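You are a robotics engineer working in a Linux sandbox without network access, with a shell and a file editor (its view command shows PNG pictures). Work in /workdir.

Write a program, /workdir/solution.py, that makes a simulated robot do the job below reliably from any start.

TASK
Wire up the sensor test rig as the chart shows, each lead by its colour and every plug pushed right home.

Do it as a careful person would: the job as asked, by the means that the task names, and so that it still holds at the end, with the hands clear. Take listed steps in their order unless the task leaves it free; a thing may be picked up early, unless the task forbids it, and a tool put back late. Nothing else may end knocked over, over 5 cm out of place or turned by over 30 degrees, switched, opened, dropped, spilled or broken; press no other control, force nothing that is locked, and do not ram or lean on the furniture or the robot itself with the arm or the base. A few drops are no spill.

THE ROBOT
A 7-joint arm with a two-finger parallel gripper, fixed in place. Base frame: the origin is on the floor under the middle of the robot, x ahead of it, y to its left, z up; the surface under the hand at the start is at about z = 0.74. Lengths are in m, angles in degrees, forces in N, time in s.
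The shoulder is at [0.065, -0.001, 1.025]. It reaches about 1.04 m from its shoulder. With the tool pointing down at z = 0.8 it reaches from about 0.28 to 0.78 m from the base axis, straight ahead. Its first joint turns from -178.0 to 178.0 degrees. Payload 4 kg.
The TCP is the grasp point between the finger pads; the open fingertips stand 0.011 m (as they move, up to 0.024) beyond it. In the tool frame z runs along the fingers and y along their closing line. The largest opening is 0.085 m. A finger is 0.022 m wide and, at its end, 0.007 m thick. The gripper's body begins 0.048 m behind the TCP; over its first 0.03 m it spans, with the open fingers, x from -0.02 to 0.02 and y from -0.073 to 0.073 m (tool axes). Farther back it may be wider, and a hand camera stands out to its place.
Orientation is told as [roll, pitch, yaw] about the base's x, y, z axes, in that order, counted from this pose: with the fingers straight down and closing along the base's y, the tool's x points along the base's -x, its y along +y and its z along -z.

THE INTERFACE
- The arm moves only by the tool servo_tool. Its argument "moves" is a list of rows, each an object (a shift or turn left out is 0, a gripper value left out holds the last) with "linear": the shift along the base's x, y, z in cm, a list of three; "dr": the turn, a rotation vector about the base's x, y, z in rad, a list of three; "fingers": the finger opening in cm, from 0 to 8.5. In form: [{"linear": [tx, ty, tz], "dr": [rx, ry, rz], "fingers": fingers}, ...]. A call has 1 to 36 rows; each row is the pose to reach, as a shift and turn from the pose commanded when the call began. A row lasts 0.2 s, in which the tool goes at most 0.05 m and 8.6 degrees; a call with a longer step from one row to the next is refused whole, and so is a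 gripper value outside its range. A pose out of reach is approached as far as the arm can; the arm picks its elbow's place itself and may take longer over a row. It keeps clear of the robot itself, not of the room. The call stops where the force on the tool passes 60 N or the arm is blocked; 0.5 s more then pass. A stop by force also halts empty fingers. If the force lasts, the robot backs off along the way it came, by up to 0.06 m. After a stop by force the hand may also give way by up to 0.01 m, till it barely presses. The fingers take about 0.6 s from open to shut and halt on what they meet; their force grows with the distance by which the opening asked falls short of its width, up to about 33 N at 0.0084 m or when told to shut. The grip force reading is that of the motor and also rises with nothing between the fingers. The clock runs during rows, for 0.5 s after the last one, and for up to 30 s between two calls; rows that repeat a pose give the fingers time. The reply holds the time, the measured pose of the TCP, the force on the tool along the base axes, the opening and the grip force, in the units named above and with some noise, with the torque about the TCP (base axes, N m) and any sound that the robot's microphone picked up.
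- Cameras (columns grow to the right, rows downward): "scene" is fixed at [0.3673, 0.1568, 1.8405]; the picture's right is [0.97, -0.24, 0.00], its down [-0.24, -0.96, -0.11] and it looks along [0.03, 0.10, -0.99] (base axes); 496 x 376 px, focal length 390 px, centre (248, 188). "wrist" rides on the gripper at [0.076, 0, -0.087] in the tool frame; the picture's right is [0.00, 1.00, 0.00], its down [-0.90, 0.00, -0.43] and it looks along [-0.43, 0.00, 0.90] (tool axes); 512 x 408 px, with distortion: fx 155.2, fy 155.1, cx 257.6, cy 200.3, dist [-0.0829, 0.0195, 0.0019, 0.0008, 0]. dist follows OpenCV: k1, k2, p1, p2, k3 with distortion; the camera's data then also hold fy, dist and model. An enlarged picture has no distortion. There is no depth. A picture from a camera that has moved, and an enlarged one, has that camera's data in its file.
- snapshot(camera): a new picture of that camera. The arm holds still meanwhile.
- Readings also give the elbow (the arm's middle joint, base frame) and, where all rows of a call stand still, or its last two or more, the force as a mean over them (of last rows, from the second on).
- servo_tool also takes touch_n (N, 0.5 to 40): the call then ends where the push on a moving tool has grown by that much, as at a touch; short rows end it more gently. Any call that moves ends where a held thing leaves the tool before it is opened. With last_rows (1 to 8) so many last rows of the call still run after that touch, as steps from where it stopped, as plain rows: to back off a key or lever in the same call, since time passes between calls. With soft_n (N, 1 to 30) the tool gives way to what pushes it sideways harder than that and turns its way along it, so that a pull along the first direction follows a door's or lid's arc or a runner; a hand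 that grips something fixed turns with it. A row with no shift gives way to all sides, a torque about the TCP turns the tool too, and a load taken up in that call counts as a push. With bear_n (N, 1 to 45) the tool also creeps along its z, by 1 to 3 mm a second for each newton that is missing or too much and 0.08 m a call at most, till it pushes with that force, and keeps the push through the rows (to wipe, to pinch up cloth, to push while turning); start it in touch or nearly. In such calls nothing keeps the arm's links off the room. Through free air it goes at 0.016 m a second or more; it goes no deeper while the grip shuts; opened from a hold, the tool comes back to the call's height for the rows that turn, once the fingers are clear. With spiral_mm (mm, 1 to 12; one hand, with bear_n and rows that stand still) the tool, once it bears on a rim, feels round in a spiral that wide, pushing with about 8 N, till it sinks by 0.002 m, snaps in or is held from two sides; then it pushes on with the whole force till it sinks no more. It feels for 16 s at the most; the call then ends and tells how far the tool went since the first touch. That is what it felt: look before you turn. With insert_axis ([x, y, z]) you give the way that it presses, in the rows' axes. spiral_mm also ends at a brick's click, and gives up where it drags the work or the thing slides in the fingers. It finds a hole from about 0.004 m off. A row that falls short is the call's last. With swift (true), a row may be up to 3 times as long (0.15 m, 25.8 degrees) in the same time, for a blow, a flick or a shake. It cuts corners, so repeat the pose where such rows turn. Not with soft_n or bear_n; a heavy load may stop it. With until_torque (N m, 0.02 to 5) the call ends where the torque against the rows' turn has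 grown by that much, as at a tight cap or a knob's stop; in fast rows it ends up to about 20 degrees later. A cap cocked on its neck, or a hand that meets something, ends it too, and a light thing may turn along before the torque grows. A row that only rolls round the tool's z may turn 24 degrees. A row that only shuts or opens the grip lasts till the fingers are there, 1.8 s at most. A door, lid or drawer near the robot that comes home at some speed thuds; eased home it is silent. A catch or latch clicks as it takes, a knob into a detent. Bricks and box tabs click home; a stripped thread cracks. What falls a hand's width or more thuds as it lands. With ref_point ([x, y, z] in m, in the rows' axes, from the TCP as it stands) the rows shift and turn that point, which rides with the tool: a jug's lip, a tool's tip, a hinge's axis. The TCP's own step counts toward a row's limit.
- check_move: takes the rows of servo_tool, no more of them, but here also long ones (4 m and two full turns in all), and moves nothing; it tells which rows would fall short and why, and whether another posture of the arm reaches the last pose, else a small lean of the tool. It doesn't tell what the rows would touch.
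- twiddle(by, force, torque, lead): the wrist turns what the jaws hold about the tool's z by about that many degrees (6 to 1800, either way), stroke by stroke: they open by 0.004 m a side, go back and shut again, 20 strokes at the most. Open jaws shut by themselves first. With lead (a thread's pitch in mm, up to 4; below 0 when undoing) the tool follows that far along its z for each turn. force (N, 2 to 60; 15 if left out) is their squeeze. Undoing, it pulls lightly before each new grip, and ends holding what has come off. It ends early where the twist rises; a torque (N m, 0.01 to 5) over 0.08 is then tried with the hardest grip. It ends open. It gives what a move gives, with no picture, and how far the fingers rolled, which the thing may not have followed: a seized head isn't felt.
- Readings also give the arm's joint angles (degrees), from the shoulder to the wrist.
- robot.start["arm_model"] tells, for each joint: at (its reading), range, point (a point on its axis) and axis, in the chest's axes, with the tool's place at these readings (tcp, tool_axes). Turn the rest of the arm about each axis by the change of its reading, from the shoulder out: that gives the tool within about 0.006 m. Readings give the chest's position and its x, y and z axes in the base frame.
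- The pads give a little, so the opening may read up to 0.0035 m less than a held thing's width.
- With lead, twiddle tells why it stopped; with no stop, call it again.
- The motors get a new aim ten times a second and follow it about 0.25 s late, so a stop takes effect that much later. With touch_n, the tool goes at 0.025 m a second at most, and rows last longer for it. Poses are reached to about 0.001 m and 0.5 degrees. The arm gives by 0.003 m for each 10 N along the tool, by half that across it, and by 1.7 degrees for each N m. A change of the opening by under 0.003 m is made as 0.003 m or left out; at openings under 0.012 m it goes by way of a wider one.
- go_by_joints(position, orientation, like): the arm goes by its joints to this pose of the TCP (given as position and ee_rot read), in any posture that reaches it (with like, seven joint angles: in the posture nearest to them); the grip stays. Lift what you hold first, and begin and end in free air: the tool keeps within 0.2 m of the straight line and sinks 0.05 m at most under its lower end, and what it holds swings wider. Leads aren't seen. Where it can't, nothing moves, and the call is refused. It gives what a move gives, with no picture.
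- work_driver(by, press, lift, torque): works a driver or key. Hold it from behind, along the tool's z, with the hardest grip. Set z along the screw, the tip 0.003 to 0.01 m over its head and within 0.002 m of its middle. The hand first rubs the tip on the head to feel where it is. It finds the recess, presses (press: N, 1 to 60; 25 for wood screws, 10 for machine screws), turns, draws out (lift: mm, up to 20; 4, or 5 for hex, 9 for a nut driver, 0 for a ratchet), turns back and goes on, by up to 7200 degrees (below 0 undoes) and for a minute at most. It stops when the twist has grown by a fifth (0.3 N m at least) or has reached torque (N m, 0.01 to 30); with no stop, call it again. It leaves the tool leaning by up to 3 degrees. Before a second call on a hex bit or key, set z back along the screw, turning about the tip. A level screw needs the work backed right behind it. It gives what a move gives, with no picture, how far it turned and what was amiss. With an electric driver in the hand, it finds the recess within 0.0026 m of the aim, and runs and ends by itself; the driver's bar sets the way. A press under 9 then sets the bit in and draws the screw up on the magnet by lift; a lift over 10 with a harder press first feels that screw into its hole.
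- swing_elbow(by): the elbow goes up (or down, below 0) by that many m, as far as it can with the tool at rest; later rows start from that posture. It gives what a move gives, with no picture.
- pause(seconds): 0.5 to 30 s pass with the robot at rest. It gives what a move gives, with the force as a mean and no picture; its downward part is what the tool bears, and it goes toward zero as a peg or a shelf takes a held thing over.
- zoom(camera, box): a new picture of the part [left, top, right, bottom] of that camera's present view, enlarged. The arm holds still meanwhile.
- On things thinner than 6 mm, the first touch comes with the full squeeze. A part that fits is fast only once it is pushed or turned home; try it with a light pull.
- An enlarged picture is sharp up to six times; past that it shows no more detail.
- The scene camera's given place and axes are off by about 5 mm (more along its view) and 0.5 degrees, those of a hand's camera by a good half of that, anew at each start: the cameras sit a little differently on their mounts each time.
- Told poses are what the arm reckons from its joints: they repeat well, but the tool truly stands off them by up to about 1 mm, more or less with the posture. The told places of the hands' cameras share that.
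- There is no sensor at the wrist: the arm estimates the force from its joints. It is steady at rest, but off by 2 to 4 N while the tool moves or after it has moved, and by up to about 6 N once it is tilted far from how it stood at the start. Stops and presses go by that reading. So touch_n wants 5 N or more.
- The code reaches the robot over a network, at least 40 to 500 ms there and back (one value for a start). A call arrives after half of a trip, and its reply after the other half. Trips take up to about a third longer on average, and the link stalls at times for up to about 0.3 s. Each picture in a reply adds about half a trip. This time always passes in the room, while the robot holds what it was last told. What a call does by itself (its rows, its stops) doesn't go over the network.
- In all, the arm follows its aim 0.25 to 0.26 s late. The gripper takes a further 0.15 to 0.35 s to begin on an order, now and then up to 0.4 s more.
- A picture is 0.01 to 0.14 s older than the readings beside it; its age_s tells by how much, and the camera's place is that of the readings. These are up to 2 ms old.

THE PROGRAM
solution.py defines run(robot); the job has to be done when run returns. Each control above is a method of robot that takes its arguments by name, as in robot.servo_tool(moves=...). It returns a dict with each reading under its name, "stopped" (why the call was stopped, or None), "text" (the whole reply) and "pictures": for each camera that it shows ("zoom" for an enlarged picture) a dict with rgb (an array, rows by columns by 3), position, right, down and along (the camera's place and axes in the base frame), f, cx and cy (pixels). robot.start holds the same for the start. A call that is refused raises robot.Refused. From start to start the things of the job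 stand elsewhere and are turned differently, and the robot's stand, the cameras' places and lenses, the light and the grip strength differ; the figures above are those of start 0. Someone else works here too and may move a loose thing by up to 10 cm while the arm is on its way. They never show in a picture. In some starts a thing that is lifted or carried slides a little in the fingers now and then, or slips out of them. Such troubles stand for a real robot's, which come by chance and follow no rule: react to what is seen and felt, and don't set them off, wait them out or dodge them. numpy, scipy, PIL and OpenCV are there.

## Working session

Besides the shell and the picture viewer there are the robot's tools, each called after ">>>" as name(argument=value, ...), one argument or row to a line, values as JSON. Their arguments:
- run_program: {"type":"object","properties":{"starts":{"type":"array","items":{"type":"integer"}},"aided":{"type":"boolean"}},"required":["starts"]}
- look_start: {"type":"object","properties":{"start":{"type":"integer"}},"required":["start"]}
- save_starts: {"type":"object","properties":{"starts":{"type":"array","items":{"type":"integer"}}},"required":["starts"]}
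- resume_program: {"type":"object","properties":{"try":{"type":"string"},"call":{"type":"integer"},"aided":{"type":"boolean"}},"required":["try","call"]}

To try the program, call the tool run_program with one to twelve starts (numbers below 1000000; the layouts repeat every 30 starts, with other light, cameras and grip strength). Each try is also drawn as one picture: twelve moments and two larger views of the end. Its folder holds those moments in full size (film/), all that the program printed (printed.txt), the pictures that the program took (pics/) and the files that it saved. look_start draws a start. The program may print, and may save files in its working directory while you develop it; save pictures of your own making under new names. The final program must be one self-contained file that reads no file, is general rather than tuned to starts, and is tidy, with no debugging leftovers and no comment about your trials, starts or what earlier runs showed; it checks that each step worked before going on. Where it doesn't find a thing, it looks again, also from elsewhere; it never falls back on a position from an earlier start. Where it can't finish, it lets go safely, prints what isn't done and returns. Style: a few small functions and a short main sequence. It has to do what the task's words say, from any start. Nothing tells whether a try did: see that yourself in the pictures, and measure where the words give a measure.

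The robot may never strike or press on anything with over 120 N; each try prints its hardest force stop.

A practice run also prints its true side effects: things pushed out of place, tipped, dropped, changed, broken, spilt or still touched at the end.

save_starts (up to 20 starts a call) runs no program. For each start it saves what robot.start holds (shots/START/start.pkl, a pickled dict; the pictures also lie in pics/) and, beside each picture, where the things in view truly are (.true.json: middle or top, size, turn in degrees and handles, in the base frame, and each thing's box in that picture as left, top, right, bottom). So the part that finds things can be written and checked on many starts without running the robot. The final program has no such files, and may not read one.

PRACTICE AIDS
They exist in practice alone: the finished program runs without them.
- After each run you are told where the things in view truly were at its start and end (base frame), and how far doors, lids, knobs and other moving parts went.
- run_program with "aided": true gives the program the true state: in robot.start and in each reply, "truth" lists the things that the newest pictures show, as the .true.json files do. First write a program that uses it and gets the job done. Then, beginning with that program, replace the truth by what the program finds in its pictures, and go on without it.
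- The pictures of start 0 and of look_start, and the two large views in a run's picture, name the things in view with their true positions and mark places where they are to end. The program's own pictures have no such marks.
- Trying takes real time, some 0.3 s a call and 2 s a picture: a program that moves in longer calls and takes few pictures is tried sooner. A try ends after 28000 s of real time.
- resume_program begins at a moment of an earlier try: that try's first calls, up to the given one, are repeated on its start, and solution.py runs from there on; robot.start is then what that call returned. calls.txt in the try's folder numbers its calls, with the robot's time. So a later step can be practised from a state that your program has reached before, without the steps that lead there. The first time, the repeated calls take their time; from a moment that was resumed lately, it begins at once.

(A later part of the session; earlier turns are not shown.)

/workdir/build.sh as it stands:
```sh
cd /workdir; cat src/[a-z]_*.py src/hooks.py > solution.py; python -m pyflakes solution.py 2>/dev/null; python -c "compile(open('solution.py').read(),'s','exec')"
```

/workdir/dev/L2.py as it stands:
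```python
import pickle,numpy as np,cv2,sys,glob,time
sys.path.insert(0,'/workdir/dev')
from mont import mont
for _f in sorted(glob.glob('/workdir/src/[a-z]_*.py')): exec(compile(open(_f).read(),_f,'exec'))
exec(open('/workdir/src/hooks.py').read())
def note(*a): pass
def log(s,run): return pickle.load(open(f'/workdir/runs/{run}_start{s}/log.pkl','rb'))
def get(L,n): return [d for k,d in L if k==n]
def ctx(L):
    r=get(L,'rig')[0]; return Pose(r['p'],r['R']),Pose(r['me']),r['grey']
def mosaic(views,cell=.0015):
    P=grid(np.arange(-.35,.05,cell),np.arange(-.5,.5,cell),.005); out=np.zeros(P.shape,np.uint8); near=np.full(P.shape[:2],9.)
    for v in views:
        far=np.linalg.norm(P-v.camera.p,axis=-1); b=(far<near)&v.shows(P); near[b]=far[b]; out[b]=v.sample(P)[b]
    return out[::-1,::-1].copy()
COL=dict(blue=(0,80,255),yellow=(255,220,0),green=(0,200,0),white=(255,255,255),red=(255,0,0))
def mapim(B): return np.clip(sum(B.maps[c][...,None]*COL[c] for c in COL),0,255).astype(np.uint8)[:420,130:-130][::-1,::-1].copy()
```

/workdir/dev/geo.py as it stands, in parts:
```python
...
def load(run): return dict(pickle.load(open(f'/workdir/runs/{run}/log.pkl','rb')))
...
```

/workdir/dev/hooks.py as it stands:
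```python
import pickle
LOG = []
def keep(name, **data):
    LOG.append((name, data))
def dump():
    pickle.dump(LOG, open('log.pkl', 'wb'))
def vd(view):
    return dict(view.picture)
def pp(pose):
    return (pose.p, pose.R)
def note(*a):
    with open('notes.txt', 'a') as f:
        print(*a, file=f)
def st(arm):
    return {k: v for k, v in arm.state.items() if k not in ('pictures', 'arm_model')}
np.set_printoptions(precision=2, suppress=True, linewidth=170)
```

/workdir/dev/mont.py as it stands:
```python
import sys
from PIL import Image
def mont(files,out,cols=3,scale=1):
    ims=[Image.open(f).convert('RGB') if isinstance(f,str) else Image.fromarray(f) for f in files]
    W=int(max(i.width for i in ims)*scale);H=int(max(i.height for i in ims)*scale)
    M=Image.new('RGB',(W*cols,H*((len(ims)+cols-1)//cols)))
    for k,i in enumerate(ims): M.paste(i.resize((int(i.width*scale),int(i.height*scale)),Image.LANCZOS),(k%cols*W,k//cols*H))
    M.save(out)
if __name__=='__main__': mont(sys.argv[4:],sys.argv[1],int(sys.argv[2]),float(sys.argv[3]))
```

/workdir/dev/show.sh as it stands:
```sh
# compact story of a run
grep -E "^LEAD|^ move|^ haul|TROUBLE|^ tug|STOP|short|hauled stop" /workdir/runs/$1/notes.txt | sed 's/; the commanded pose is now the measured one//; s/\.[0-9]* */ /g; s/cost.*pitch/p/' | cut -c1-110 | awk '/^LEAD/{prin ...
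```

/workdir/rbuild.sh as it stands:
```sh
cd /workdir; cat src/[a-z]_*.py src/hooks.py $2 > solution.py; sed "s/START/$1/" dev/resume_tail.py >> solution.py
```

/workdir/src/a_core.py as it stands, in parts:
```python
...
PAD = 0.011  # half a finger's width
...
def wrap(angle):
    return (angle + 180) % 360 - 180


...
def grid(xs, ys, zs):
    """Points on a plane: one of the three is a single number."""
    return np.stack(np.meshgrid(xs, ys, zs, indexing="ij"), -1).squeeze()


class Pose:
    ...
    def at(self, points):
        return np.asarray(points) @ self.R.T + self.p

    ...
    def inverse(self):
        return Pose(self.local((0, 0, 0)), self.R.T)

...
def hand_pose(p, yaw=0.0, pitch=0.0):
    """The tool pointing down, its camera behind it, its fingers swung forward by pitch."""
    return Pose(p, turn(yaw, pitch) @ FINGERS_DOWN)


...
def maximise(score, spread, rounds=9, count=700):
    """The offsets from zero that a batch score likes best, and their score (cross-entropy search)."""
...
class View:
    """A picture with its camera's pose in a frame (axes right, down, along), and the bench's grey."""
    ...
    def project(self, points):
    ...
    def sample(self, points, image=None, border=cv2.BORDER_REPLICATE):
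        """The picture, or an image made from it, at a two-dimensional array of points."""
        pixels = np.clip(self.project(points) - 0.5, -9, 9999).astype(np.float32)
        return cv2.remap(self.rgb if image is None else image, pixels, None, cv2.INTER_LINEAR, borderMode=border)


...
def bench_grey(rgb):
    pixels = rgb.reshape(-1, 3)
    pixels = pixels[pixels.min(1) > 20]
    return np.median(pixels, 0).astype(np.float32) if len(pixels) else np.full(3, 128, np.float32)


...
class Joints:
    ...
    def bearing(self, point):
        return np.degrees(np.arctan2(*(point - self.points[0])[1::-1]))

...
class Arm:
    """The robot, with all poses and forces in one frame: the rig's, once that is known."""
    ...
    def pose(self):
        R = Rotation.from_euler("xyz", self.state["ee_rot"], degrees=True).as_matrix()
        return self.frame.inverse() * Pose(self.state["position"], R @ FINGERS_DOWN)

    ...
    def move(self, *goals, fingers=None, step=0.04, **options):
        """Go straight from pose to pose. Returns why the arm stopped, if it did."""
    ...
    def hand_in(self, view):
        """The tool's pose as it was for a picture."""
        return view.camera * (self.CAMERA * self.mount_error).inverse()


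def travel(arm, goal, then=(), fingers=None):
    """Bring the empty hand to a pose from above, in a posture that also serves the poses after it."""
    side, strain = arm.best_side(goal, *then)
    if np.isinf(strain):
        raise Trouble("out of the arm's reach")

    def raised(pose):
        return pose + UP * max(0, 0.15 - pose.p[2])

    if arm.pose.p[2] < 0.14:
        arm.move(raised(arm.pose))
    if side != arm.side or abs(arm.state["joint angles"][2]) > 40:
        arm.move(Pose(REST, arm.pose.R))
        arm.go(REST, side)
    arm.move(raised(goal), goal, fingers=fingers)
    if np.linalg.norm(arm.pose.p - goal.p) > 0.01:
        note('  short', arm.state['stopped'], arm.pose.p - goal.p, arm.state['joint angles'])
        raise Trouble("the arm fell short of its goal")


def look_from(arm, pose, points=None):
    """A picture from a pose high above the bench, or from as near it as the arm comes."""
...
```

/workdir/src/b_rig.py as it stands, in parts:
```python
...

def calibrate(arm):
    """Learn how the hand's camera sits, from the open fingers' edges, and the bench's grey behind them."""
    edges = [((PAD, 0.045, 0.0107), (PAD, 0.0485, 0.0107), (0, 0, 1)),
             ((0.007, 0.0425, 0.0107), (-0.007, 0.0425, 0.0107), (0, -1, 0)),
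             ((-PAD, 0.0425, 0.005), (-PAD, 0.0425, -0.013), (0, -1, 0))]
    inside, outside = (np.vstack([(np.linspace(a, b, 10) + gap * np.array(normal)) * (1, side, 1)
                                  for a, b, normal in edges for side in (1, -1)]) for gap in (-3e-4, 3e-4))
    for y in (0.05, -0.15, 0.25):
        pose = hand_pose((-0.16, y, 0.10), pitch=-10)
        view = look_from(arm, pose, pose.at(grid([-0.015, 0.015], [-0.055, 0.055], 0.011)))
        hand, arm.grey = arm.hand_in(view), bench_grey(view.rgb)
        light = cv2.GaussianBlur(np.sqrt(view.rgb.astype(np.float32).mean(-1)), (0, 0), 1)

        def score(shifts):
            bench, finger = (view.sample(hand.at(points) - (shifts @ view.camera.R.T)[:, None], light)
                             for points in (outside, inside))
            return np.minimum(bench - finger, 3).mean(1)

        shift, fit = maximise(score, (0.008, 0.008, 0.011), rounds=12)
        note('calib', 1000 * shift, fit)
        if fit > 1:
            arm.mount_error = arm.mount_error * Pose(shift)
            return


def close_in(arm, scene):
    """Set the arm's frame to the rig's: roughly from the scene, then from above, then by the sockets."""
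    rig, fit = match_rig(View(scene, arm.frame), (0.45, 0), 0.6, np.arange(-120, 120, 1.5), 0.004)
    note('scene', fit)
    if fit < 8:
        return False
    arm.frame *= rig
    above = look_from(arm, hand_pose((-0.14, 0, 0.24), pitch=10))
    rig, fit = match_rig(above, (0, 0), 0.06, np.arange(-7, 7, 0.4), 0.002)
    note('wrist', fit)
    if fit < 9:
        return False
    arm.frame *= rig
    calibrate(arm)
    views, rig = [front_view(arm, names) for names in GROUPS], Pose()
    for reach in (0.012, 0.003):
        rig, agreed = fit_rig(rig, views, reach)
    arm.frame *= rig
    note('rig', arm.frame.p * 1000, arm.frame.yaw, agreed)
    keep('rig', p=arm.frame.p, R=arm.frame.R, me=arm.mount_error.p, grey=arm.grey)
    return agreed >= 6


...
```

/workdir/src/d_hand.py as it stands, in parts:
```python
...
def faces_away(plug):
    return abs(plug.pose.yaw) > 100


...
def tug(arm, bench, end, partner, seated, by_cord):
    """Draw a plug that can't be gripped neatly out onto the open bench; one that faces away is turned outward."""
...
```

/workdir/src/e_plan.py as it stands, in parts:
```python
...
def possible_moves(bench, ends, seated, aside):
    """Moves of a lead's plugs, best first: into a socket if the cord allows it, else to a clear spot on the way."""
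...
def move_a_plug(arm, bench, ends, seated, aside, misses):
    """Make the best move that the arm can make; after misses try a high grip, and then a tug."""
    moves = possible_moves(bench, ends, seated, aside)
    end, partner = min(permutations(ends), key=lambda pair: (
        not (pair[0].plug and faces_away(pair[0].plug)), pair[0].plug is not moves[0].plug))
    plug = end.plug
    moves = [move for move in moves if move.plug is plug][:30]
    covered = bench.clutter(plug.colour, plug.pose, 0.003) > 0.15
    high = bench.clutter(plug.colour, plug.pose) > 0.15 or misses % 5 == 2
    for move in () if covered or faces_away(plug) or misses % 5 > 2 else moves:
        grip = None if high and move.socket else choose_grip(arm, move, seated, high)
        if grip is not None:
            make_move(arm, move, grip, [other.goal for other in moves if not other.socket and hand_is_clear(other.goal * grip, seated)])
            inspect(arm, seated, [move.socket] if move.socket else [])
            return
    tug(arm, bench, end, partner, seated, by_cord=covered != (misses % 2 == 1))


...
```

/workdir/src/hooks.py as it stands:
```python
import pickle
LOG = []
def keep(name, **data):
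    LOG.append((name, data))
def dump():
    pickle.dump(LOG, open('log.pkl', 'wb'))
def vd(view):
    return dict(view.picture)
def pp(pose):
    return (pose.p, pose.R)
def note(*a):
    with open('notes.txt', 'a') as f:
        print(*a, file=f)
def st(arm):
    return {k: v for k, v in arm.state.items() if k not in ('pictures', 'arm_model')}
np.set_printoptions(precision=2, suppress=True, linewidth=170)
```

```bash
cd /workdir && head -12 runs/021_start0/notes.txt | cut -c1-200; grep -B2 "in the way" runs/021_start0/notes.txt | head -12| cut -c1-200; sh dev/show.sh 021_start0 400 | head -16; grep -h -E "^(calib|rig|scene|wrist)" runs/01[4-9]*start0/notes.txt | cut -c1-100
```

```text
scene 8.402447
wrist 14.658067
calib [1.25 0.71 5.89] 1.4912044
rig [502.31 396.29 736.16] 44.9474546115402 10
loose [] b0.95(-139,-29,-175) b0.88(-132,-118,170) y0.91(-132,395,-150) y0.80(-131,345,-165) g0.91(-111,121,-170) g0.90(-142,55,170) w0.94(-138,183,-15) w0.78(-128,255,-20) r0.94(-98,-258,-35) r0.94(-
LEAD blue False 0.2
 tug blue [-138.95  -29.22] 0.02
 haul [-125.  -28.] 5 -> [-200.     86.78] -90 t 1183.4
  down None [ 0.78 -0.32  3.64] [-0.56 -0.99  7.7 ]
  cord 0.0161
  hauled stopped in row 16: the force on the tool changed by as much as was asked; the commanded pose now lies on the row's line, as far along as the tool got 0.0161 [ 0.64 -1.34  0.6 ] [-202.04   89.
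loose ['LAN 2', 'RADIO'] b0.95(-237,110,150) b0.78(-138,-134,-155) y0.89(-132,395,-150) y0.82(-131,345,-165) g0.90(-111,121,-170) w0.94(-138,183,-15) w0.79(-128,255,-20) r0.94(-98,-259,-35) r0.94(-93,
  hover 0.86 [  13.3   45.1   12.4   89.9  -25.1   33.6 -140.8]
  down None [-0.12 -0.35  3.32] [-1.13 -1.42  6.5 ]
 TROUBLE something is in the way of the fingers at the red plug
--
  hover 0.86 [  10.3   44.9    7.5   90.2  -19.6   32.2 -144.9]
  down None [-0.19  0.25  3.22] [-0.57  0.14  6.3 ]
 TROUBLE something is in the way of the fingers at the red plug
--
  hover 0.85 [   6.    47.6   -1.7   83.4  -15.6   40.1 -120.7]
  down None [-0.46  0.09  3.22] [-1.49  0.92  6.7 ]
 TROUBLE something is in the way of the fingers at the red plug
--
      1 
      1 LEAD blue False 0  | tug blue [-138 -29 ] 0  | haul [-125 -28 ] 5 -> [-200 86 ] -90 t 1183  |  hauled stopped in row 16: the force on the tool changed by as much as was asked; the commanded pose now lies |
      1 LEAD blue False 0  | tug blue [-138 -131 ] 0  | haul [-125 -127 ] -160 -> [-200 -187 ] -90 t 1274  |  hauled stopped in row 13: the force on the tool changed by as much as was asked; the commanded pose now lies |
      1 LEAD blue False 0  | haul [-82 -20 ] 74 -> [-265 200 ] 90 t 1399  |
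      1 LEAD yellow False 0  | tug yellow [-132 344 ] 0  | haul [-118 348 ] 15 -> [-200 228 ] 90 t 1489  |  hauled stopped in row 13: the force on the tool changed by as much as was asked; the commanded pose now lies |
      1 LEAD yellow False 0  | tug yellow [-139 402 ] 0  | haul [-125 405 ] -170 -> [-200 518 ] 90 t 1557  |  short None [ 0 -0 0 ] [66 , 77 , 113 , 79 , -78 , 117 , -175 ] | TROUBLE the arm fell short of its goal |
      1 LEAD yellow False 0  | tug yellow [-139 402 ] 0  | haul [-86 411 ] 7 -> [-200 478 ] -93 t 1602  |  hauled stopped in row 16: the force on the tool changed by as much as was asked; the commanded pose now lies |
      1 LEAD yellow False 0  | haul [-75 406 ] 117 -> [-265 40 ] 90 t 1655  |
      1 LEAD green False -0  | tug green [-139 54 ] 0  | haul [-125 49 ] -20 -> [-200 -61 ] 90 t 1725  |
      1 LEAD green False -0  | tug green [-112 127 ] 0  | haul [-98 125 ] -5 -> [-200 183 ] -90 t 1779  | TROUBLE the fingers did not close on the lead |
      1 LEAD green False -0  | tug green [-114 127 ] 0  | haul [-62 115 ] -22 -> [-202 203 ] -102 t 1819  |  hauled stopped in row 13: the force on the tool changed by as much as was asked; the commanded pose now lies |
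      1 LEAD green False -0  | tug green [-234 248 ] 0  | haul [-225 238 ] 130 -> [-200 234 ] 90 t 1891  |  hauled stopped in row 8: the force on the tool changed by as much as was asked; the commanded pose now lies  |
      1 LEAD green False -0  | tug green [-233 242 ] 0  | haul [-224 232 ] 130 -> [-200 228 ] 90 t 1956  |  hauled stopped in row 8: the force on the tool changed by as much as was asked; the commanded pose now lies  |
      1 LEAD green False -0  | tug green [-231 242 ] 0  | haul [-222 232 ] 130 -> [-200 228 ] 90 t 2022  |  hauled stopped in row 8: the force on the tool changed by as much as was asked; the commanded pose now lies  |
      1 LEAD green False -0  | tug green [-233 236 ] 0  | haul [-223 226 ] 135 -> [-200 222 ] 90 t 2089  |  hauled stopped in row 9: the force on the tool changed by as much as was asked; the commanded pose now lies  |
      1 LEAD green False -0  | tug green [-231 233 ] 0  | haul [-221 223 ] 135 -> [-200 219 ] 90 t 2154  |  hauled stopped in row 9: the force on the tool changed by as much as was asked; the commanded pose now lies  |
scene 12.757028
wrist 14.166459
calib [1.25 2.15 2.66] 1.9112271
rig [501.74 395.8  739.66] 44.98852471018957 10
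scene 12.757028
wrist 14.166459
calib [1.23 2.18 2.71] 1.9290246
rig [501.78 395.89 739.79] 44.94807990330084 10
scene 12.757028
wrist 14.224893
calib [1.24 2.17 2.74] 1.9243281
rig [501.91 395.77 739.95] 44.984727609776 10
scene 12.757028
wrist 14.022254
calib [1.2  2.05 2.56] 1.9087776
rig [501.65 395.54 739.84] 45.04477393720753 10
scene 12.757028
wrist 14.180394
calib [1.27 2.22 3.09] 1.6714835
rig [502.05 395.95 739.28] 44.907024917146735 10
```

View /tmp/a.png

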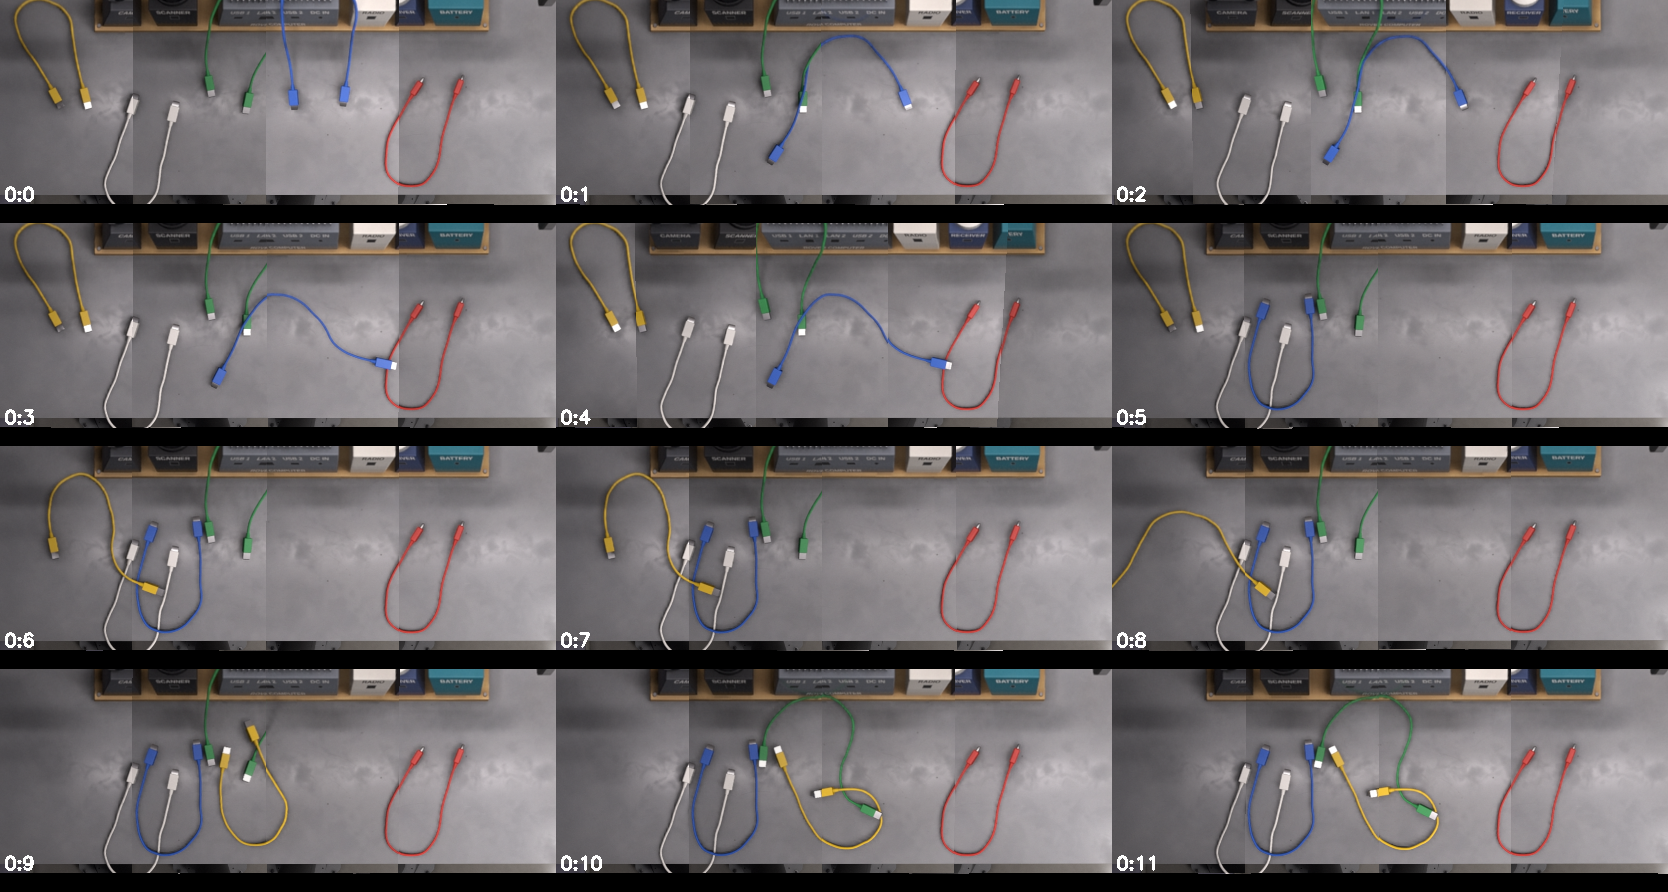

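```bash
cd /workdir && ls runs/021_start0/pics | head -8; ls runs/014_start3/pics | head -6; cat runs/021_start0/pics/$(ls runs/021_start0/pics | grep json | sed -n 3p) | head -c 700; sed -n 370,384p runs/021_start0/calls.txt
```

```text
1005_zoom.json
1005_zoom.png
1007_zoom.json
1007_zoom.png
1011_zoom.json
1011_zoom.png
1013_zoom.json
1013_zoom.png
000_scene.json
000_scene.png
000_wrist.json
000_wrist.png
002_wrist.json
002_wrist.png
{"position": [0.3081, 0.3985, 1.0419], "right": [-0.7094, 0.7048, 0.0011], "down": [0.6545, 0.6582, 0.3722], "along": [0.2615, 0.2648, -0.9282], "f": 257.1, "cx": 256.0, "cy": 351.3, "age_s": 0.081}370 1095.7 s servo_tool
371 1096.9 s servo_tool
372 1097.8 s servo_tool
373 1098.0 s snapshot
374 1101.7 s servo_tool
375 1101.9 s snapshot
376 1103.0 s servo_tool
377 1105.6 s go_by_joints
378 1107.4 s servo_tool
379 1107.6 s zoom
380 1108.8 s servo_tool
381 1110.2 s servo_tool
382 1127.0 s go_by_joints
383 1129.4 s servo_tool
384 1129.6 s zoom
```

```bash
cd /workdir && cat > dev/cal.py <<'EOF'
exec(open('/workdir/dev/L2.py').read())
import json,os
def loadpic(p):
    d=json.load(open(p[:-4]+'.json')); d['rgb']=cv2.imread(p)[...,::-1].copy(); return d
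edges = [((PAD, 0.045, 0.0107), (PAD, 0.0485, 0.0107), (0, 0, 1)),
         ((0.007, 0.0425, 0.0107), (-0.007, 0.0425, 0.0107), (0, -1, 0)),
         ((-PAD, 0.0425, 0.005), (-PAD, 0.0425, -0.013), (0, -1, 0))]
inside, outside = (np.vstack([(np.linspace(a, b, 10) + gap * np.array(normal)) * (1, side, 1) for a, b, normal in edges for side in (1, -1)]) for gap in (-3e-4, 3e-4))
if __name__=='__main__':
    view=View(loadpic('runs/021_start0/pics/379_zoom.png'),Pose())
    hand=view.camera*Arm.CAMERA.inverse()
    light = cv2.GaussianBlur(np.sqrt(view.rgb.astype(np.float32).mean(-1)), (0, 0), 1)
    def score(shifts):
        bench, finger = (view.sample(hand.at(points) - (shifts @ view.camera.R.T)[:, None], light) for points in (outside, inside))
        return np.minimum(bench - finger, 3).mean(1)
    S=np.array([[1.25,.71,5.89],[1.24,2.17,2.7]])/1000
    print(score(S), maximise(score,(0.008,0.008,0.011),rounds=12), maximise(score,(0.008,0.008,0.011),rounds=12,count=4000))
    im=cv2.resize(view.rgb,None,fx=2.5,fy=2.5,interpolation=cv2.INTER_CUBIC)
    for s,c in zip(S,((255,0,0),(0,255,0))):
        for p in view.project(hand.at((inside+outside)/2)-view.camera.R@s): cv2.circle(im,(int(p[0]*2.5),int(p[1]*2.5)),1,c,-1)
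    cv2.imwrite('/tmp/a.png',im[...,::-1])
EOF
python dev/cal.py
```

```text
Traceback (most recent call last):
  File "/workdir/dev/cal.py", line 10, in <module>
    view=View(loadpic('runs/021_start0/pics/379_zoom.png'),Pose())
              ~~~~~~~^^^^^^^^^^^^^^^^^^^^^^^^^^^^^^^^^^^^^
  File "/workdir/dev/cal.py", line 4, in loadpic
    d=json.load(open(p[:-4]+'.json')); d['rgb']=cv2.imread(p)[...,::-1].copy(); return d
                ~~~~^^^^^^^^^^^^^^^^
FileNotFoundError: [Errno 2] No such file or directory: 'runs/021_start0/pics/379_zoom.json'
```

View /tmp/a.png

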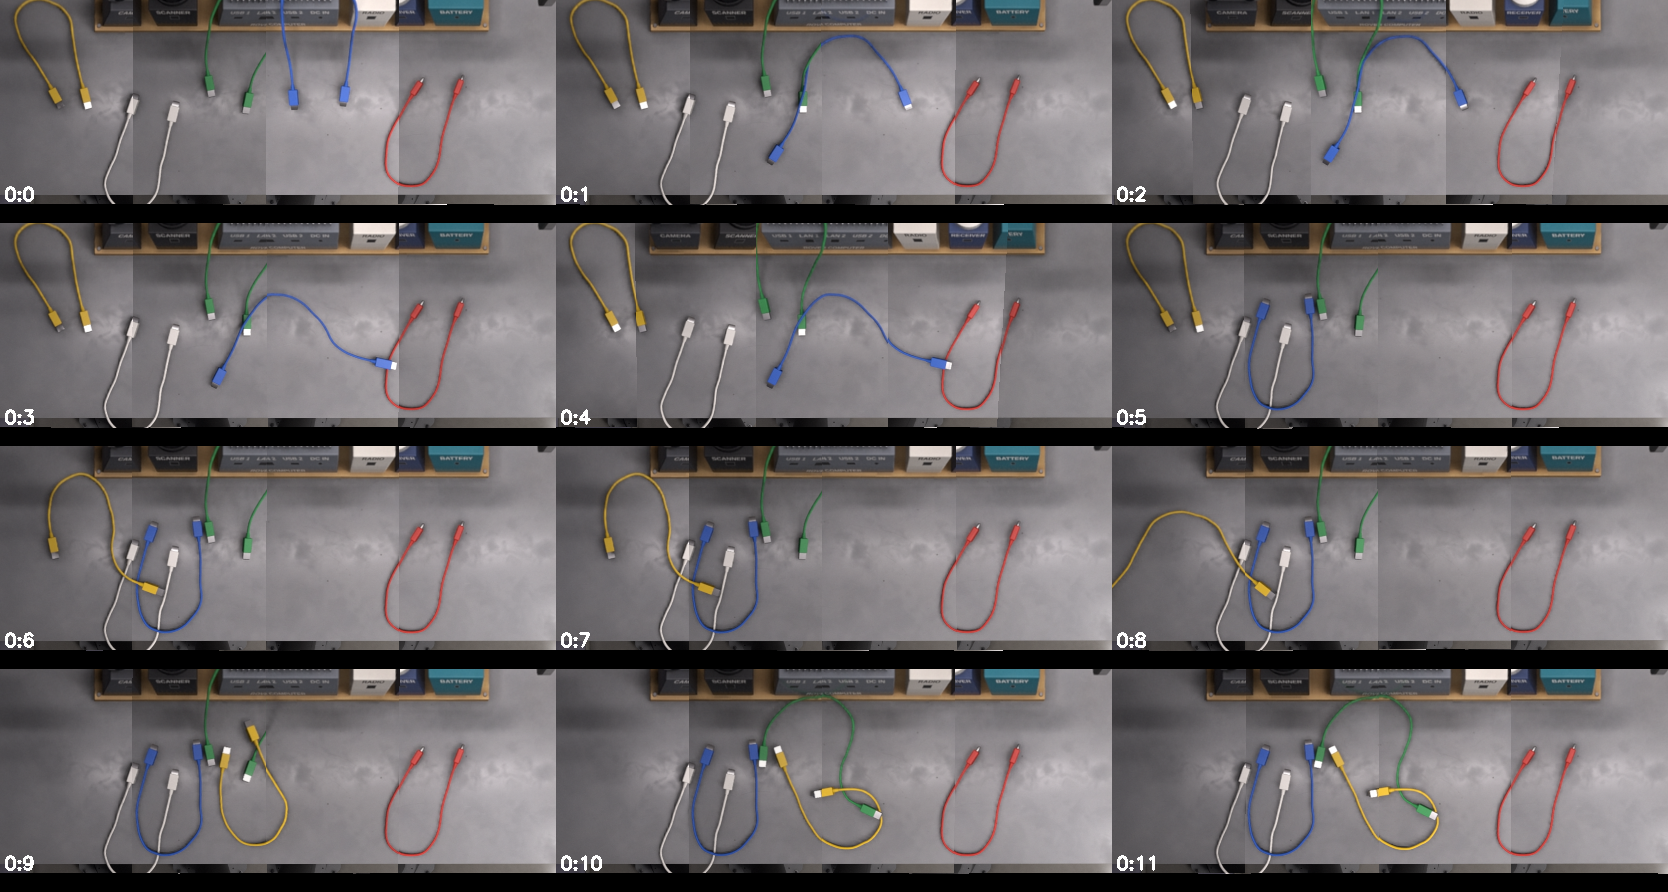

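```bash
cd /workdir && ls runs/021_start0/pics | sort -n | grep png | head -8 | tr '\n' ' '; f=$(ls runs/021_start0/pics | sort -n | grep zoom.png | head -1); sed -i "s/379_zoom.png/$f/" dev/cal.py; python dev/cal.py
```

```text
421_scene.png 423_wrist.png 427_zoom.png 432_zoom.png 435_zoom.png 440_zoom.png 444_zoom.png 446_zoom.png [1.48 1.19] (array([0.  , 0.  , 0.01]), np.float32(1.4912044)) (array([0.  , 0.  , 0.01]), np.float32(1.4913901))
```

View /tmp/a.png

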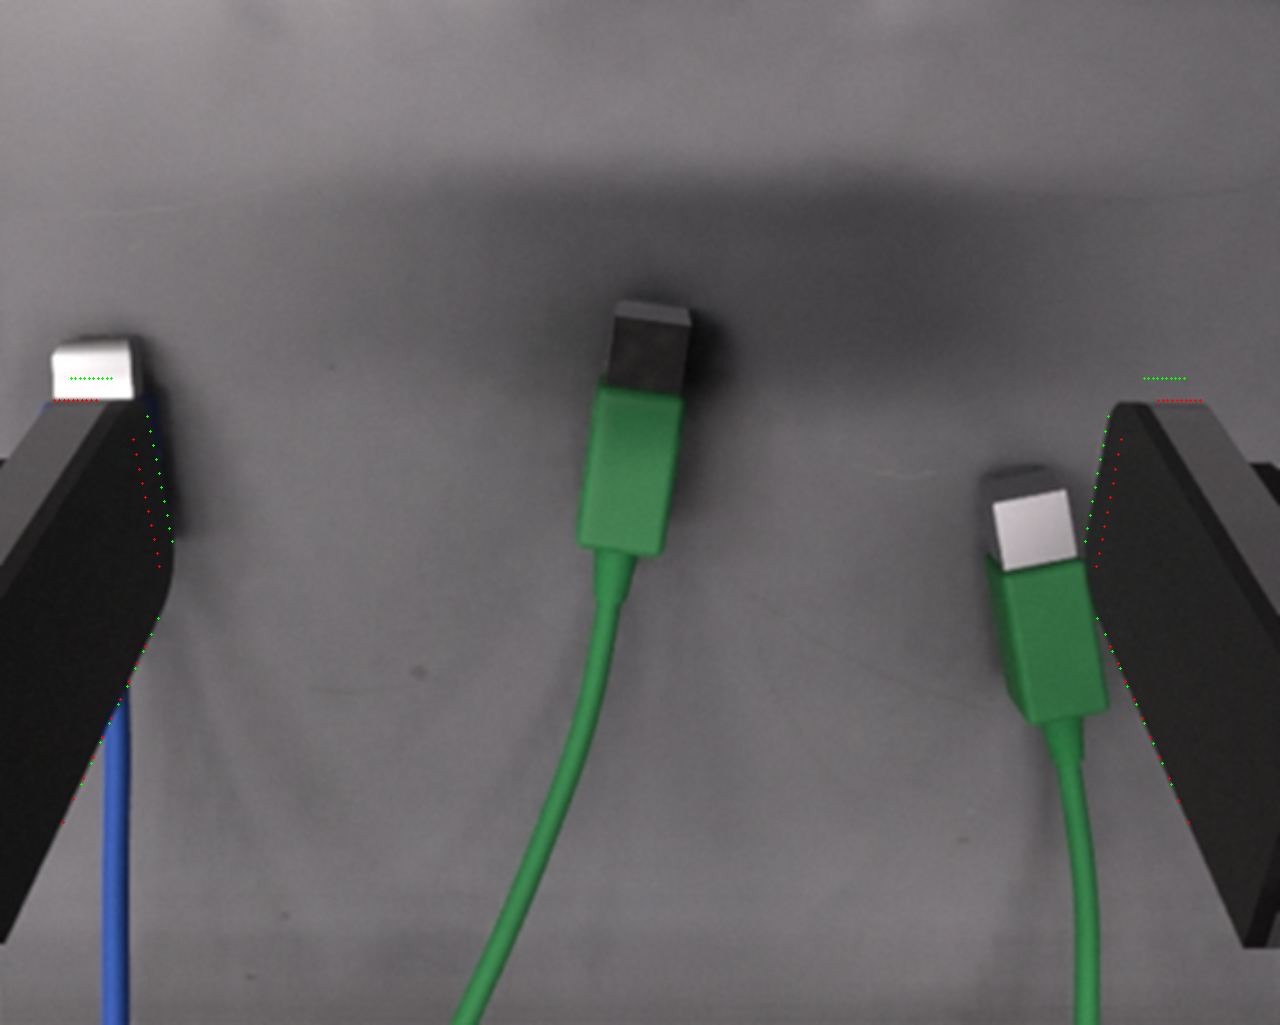

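```bash
cd /workdir && cat > dev/cal2.py <<'EOF'
exec(open('/workdir/dev/cal.py').read().split("if __name__")[0])
ims=[]
for d in sys.argv[1:]:
    fs=sorted([f for f in os.listdir(f'runs/{d}/pics') if f.endswith('zoom.png')],key=lambda f:int(f.split('_')[0]))
    view=View(loadpic(f'runs/{d}/pics/'+fs[0]),Pose())
    hand=view.camera*Arm.CAMERA.inverse()
    light = cv2.GaussianBlur(np.sqrt(view.rgb.astype(np.float32).mean(-1)), (0, 0), 1)
    def each(shifts):
        bench, finger = (view.sample(hand.at(points) - (shifts @ view.camera.R.T)[:, None], light) for points in (outside, inside))
        return np.minimum(bench - finger, 3)
    s,fit=maximise(lambda s:each(s).mean(1),(0.008,0.008,0.011),rounds=12)
    print(d,1000*s,fit,each(s[None]).reshape(6,10).mean(1))
    im=cv2.resize(view.rgb,None,fx=2,fy=2,interpolation=cv2.INTER_CUBIC)
    for p in view.project(hand.at((inside+outside)/2)-view.camera.R@s): cv2.circle(im,(int(p[0]*2),int(p[1]*2)),1,(0,255,0),-1)
    ims.append(np.hstack([im[250:700,:200],im[250:700,-200:]]))
mont(ims,'/tmp/a.png',4,1)
EOF
python dev/cal2.py 014_start0 016_start0 018_start0 021_start0 014_start2 014_start3 014_start4 014_start6
```

```text
014_start0 [1.25 2.15 2.66] 1.9112271 [-0.04 -0.01  2.72  3.    2.79  3.  ]
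016_start0 [1.24 2.17 2.74] 1.9243281 [-0.01 -0.01  2.75  3.    2.83  3.  ]
018_start0 [1.27 2.22 3.09] 1.6714835 [-0.04 -0.01  2.22  3.    1.86  3.  ]
021_start0 [1.25 0.71 5.89] 1.4912044 [0.61 2.97 0.01 0.03 2.48 2.84]
014_start2 [-2.33  2.31  1.63] 1.7377611 [-0.01 -0.06  2.59  2.95  2.67  2.28]
014_start3 [ 2.97 -1.59 -0.87] 1.8490616 [-0.03 -0.01  2.4   3.    2.74  3.  ]
014_start4 [ 1.14 -1.58 -0.37] 1.954758 [-0.01 -0.    2.84  3.    2.9   3.  ]
014_start6 [-0.65  0.67 -1.83] 1.8857666 [-0.01 -0.01  2.75  3.    2.68  2.89]
```

View /tmp/a.png

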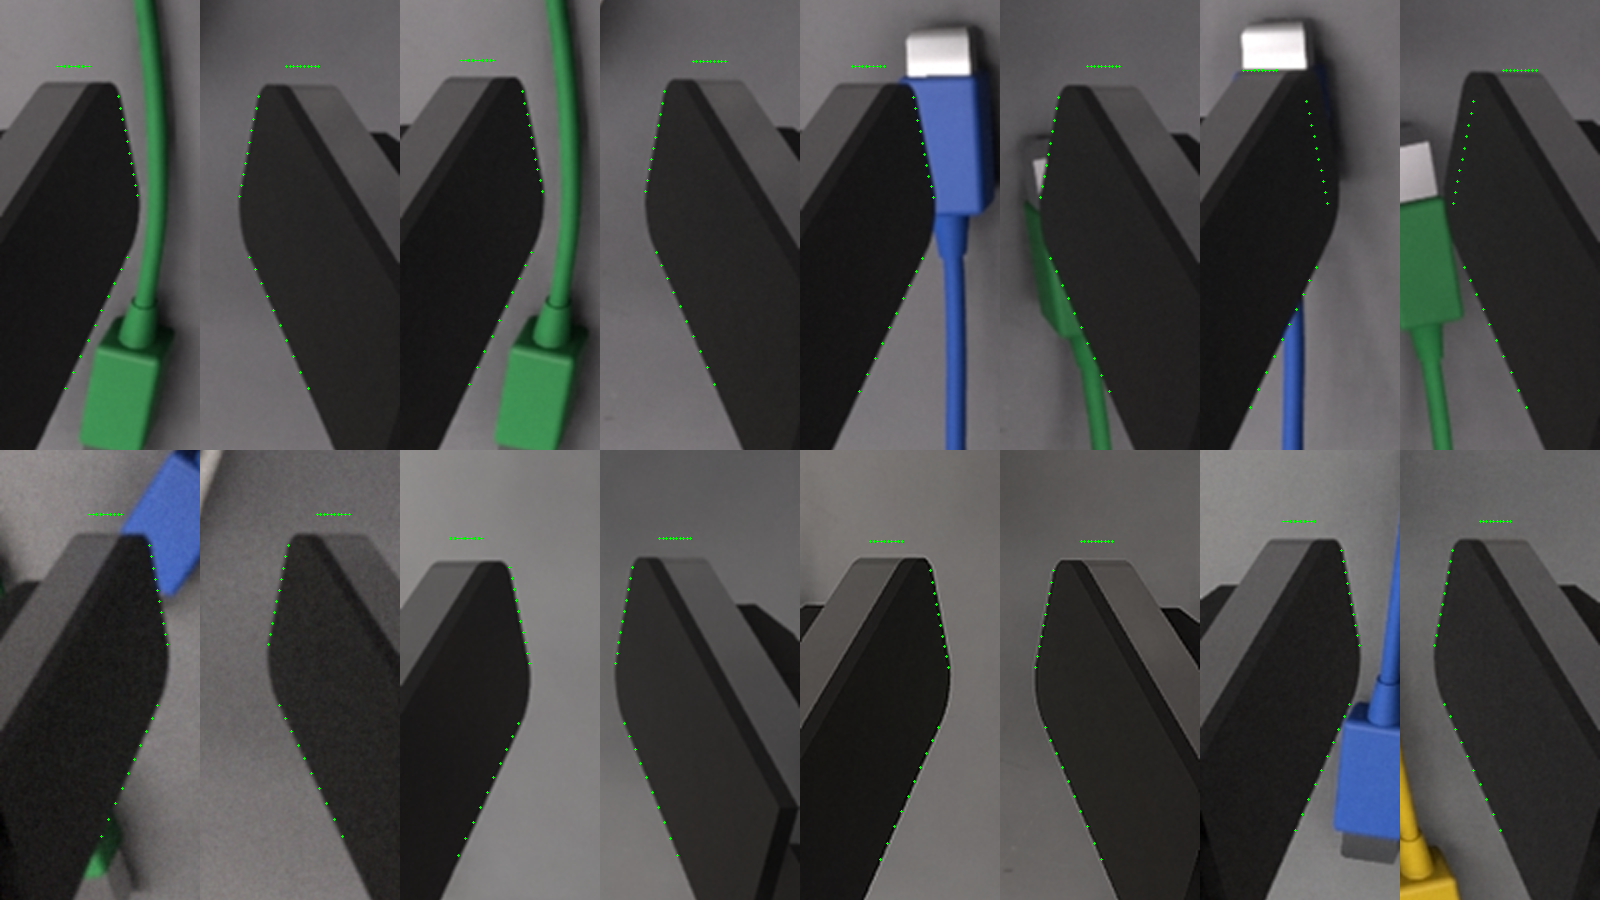

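```bash
cd /workdir && cat > dev/cal3.py <<'EOF'
exec(open('/workdir/dev/cal.py').read().split("if __name__")[0])
np.set_printoptions(precision=2,suppress=True)
for d in sys.argv[1:]:
    fs=sorted([f for f in os.listdir(f'runs/{d}/pics') if f.endswith('zoom.png')],key=lambda f:int(f.split('_')[0]))
    view=View(loadpic(f'runs/{d}/pics/'+fs[0]),Pose())
    hand=view.camera*Arm.CAMERA.inverse()
    light = cv2.GaussianBlur(np.sqrt(view.rgb.astype(np.float32).mean(-1)), (0, 0), 1)
    def each(shifts,o=outside,i=inside):
        bench, finger = (view.sample(hand.at(points) - (shifts @ view.camera.R.T)[:, None], light) for points in (o, i))
        return np.minimum(bench - finger, 3)
    s,fit=maximise(lambda s:each(s)[:,20:].mean(1),(0.008,0.008,0.011),rounds=12)
    zs=np.arange(0.005,0.011,0.0001); out=[]
    for side in (1,-1):
        v=[each(s[None],*[np.linspace((PAD,.0435*side,z+g),(PAD,.048*side,z+g),10) for g in (5e-4,-5e-4)]).mean() for z in zs]
        out+= [1000*zs[np.argmax(v)],max(v)]
    print(d,1000*s,round(fit,2),np.array(out))
EOF
python dev/cal3.py 014_start0 016_start0 018_start0 021_start0 014_start2 014_start3 014_start4 014_start5 014_start6 013_start1 013_start13
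```

```text
014_start0 [1.25 2.14 2.66] 2.88 [7.2  1.22 7.7  1.96]
016_start0 [1.24 2.17 2.74] 2.89 [7.1  1.12 7.7  2.01]
018_start0 [1.27 2.23 3.09] 2.52 [7.  1.1 7.4 1.6]
021_start0 [1.27 2.1  2.9 ] 1.84 [7.2  1.35 7.2  3.  ]
014_start2 [-2.33  2.31  1.63] 2.62 [7.   1.16 7.1  1.4 ]
014_start3 [ 2.97 -1.59 -0.87] 2.78 [7.   0.94 6.3  2.01]
014_start4 [ 1.09 -1.66 -0.58] 2.94 [7.3  1.45 7.7  2.17]
014_start5 [-0.72  2.63 -3.31] 2.64 [7.   1.17 6.8  2.05]
014_start6 [-0.65  0.67 -1.83] 2.83 [7.1  1.21 7.2  1.93]
013_start1 [0.53 0.58 4.16] 2.58 [7.1  1.41 7.1  2.49]
013_start13 [-0.98  2.78  4.96] 2.81 [7.   1.19 7.   1.94]
```

```bash
cd /workdir && python - <<'EOF'
s=open('src/b_rig.py').read()
old=s[s.index('def calibrate(arm):'):s.index('def close_in')]
new='''def calibrate(arm):
    """Learn how the hand's camera sits, from the open fingers' edges, and the bench's grey behind them."""
    edges = [((PAD, 0.0435, 0.0071), (PAD, 0.048, 0.0071), (0, 0, 1)),
             ((0.007, 0.0425, 0.0107), (-0.007, 0.0425, 0.0107), (0, -1, 0)),
             ((-PAD, 0.0425, 0.005), (-PAD, 0.0425, -0.013), (0, -1, 0))]
    inside, outside = (np.vstack([(np.linspace(a, b, 10) + gap * np.array(normal)) * (1, side, 1)
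                                  for a, b, normal in edges for side in (1, -1)]) for gap in (-3e-4, 3e-4))
    poses = [hand_pose((-0.16, y, 0.10), pitch=-10) for y in (-0.2, 0.05, 0.3)]
    views = [look_from(arm, pose, pose.at(grid([-0.015, 0.015], [-0.055, 0.055], 0.011))) for pose in poses]
    lights = [cv2.GaussianBlur(np.sqrt(view.rgb.astype(np.float32).mean(-1)), (0, 0), 1) for view in views]

    def score(shifts):
        bench, finger = (np.array([view.sample(arm.hand_in(view).at(points) - (shifts @ view.camera.R.T)[:, None], light)
                                   for view, light in zip(views, lights)]) for points in (outside, inside))
        return np.minimum(bench - finger, 3).mean((0, 2))

    shift, fit = maximise(score, (0.008, 0.008, 0.011), rounds=12)
    note('calib', 1000 * shift, fit)
    arm.mount_error = arm.mount_error * Pose(shift)
    arm.grey = bench_grey(views[1].rgb)


'''
s=s.replace(old,new)
open('src/b_rig.py','w').write(s)

s=open('src/a_core.py').read()
s=s.replace('''    arm.move(raised(goal), goal, fingers=fingers)
''','''    if abs(wrap(goal.yaw - arm.pose.yaw)) > 110:  # turn the way round that keeps off joint 7's stop
        halfway = (arm.pose.p + raised(goal).p) / 2
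        arm.move(hand_pose(halfway, arm.joints.bearing(arm.frame.at(halfway)) - arm.frame.yaw - 90 * side))
    arm.move(raised(goal), goal, fingers=fingers)
''')
open('src/a_core.py','w').write(s)

s=open('src/e_plan.py').read()
old=s[s.index('    moves = possible_moves(bench, ends, seated, aside)\n'):s.index('    covered = ')]
new='''    moves = possible_moves(bench, ends, seated, aside)
    backward = [end.plug for end in ends if end.plug and faces_away(end.plug)
                and np.linalg.norm(ends[0].place - ends[1].place) < 0.25]
    plug = backward[0] if backward else moves[0].plug
    moves = [move for move in moves if move.plug is plug][:30]
'''
s=s.replace(old,new)
s=s.replace("if covered or faces_away(plug) or misses % 5 > 2 else","if covered or backward or misses % 5 > 2 else")
s=s.replace("    tug(arm, bench, end, partner, seated, by_cord","    end, partner = ends if ends[0].plug is plug else ends[::-1]\n    tug(arm, bench, end, partner, seated, by_cord")
open('src/e_plan.py','w').write(s)
EOF
sh build.sh; sh rbuild.sh 0; sed -i 's/cut -c1-110/sed "s\/stopped in row [0-9]*: the force on the tool changed.*got\/TOUCH\/" | cut -c1-110/' dev/show.sh
```

```text
(no output)
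```

>>> resume_program(
  try="017_start0",
  call=372,
  aided=true,
)

```text
start 0: the program ran to its end; ended at 7367 s after 1976 calls; force stops 23, the hardest at 60 N; side effects: none; picture: runs/022_start0/film.png
truly, at the start (base frame, m): blue lead middle [0.509, 0.111, 0.743]; blue plug middle [0.502, 0.235, 0.744], turned -21.0 degrees; blue plug middle [0.598, 0.197, 0.744], turned -21.0 degrees; yellow lead middle [0.141, 0.551, 0.743]; yellow plug middle [0.222, 0.648, 0.746], turned -64.0 degrees; yellow plug middle [0.267, 0.554, 0.746], turned -64.0 degrees; green lead middle [0.37, 0.298, 0.743]; green plug middle [0.434, 0.414, 0.746], turned -60.0 degrees; green plug middle [0.486, 0.324, 0.746], turned -60.0 degrees; white lead middle [0.207, 0.362, 0.743]; white plug middle [0.292, 0.452, 0.744], turned -68.0 degrees; white plug middle [0.331, 0.356, 0.744], turned -68.0 degrees; red lead middle [0.694, 0.014, 0.743]; red plug middle [0.691, 0.138, 0.745], turned -23.0 degrees; red plug middle [0.786, 0.098, 0.745], turned -23.0 degrees
truly, at the end (base frame, m): blue lead middle [0.325, 0.453, 0.761]; blue plug middle [0.294, 0.584, 0.782], turned -44.0 degrees; blue plug middle [0.436, 0.443, 0.782], turned 135.0 degrees; yellow lead middle [0.111, 0.677, 0.745]; yellow plug middle [-0.036, 0.615, 0.746], turned -50.0 degrees; yellow plug middle [0.171, 0.546, 0.746], turned -13.0 degrees; green lead middle [0.465, 0.232, 0.756]; green plug middle [0.557, 0.105, 0.749], turned 15.0 degrees; green plug middle [0.494, 0.388, 0.782], turned 135.0 degrees; white lead middle [0.512, 0.219, 0.767]; white plug middle [0.659, 0.218, 0.781], turned 132.0 degrees; white plug middle [0.52, 0.358, 0.782], turned 135.0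 degrees; red lead middle [0.568, 0.175, 0.76]; red plug middle [0.549, 0.329, 0.782], turned -44.0 degrees; red plug middle [0.722, 0.157, 0.782], turned -45.0 degrees; parcel tape roll middle [0.99, -0.099, 0.764], turned 135.0 degrees
Not plugged in: SCANNER, LAN 1, RADIO
```

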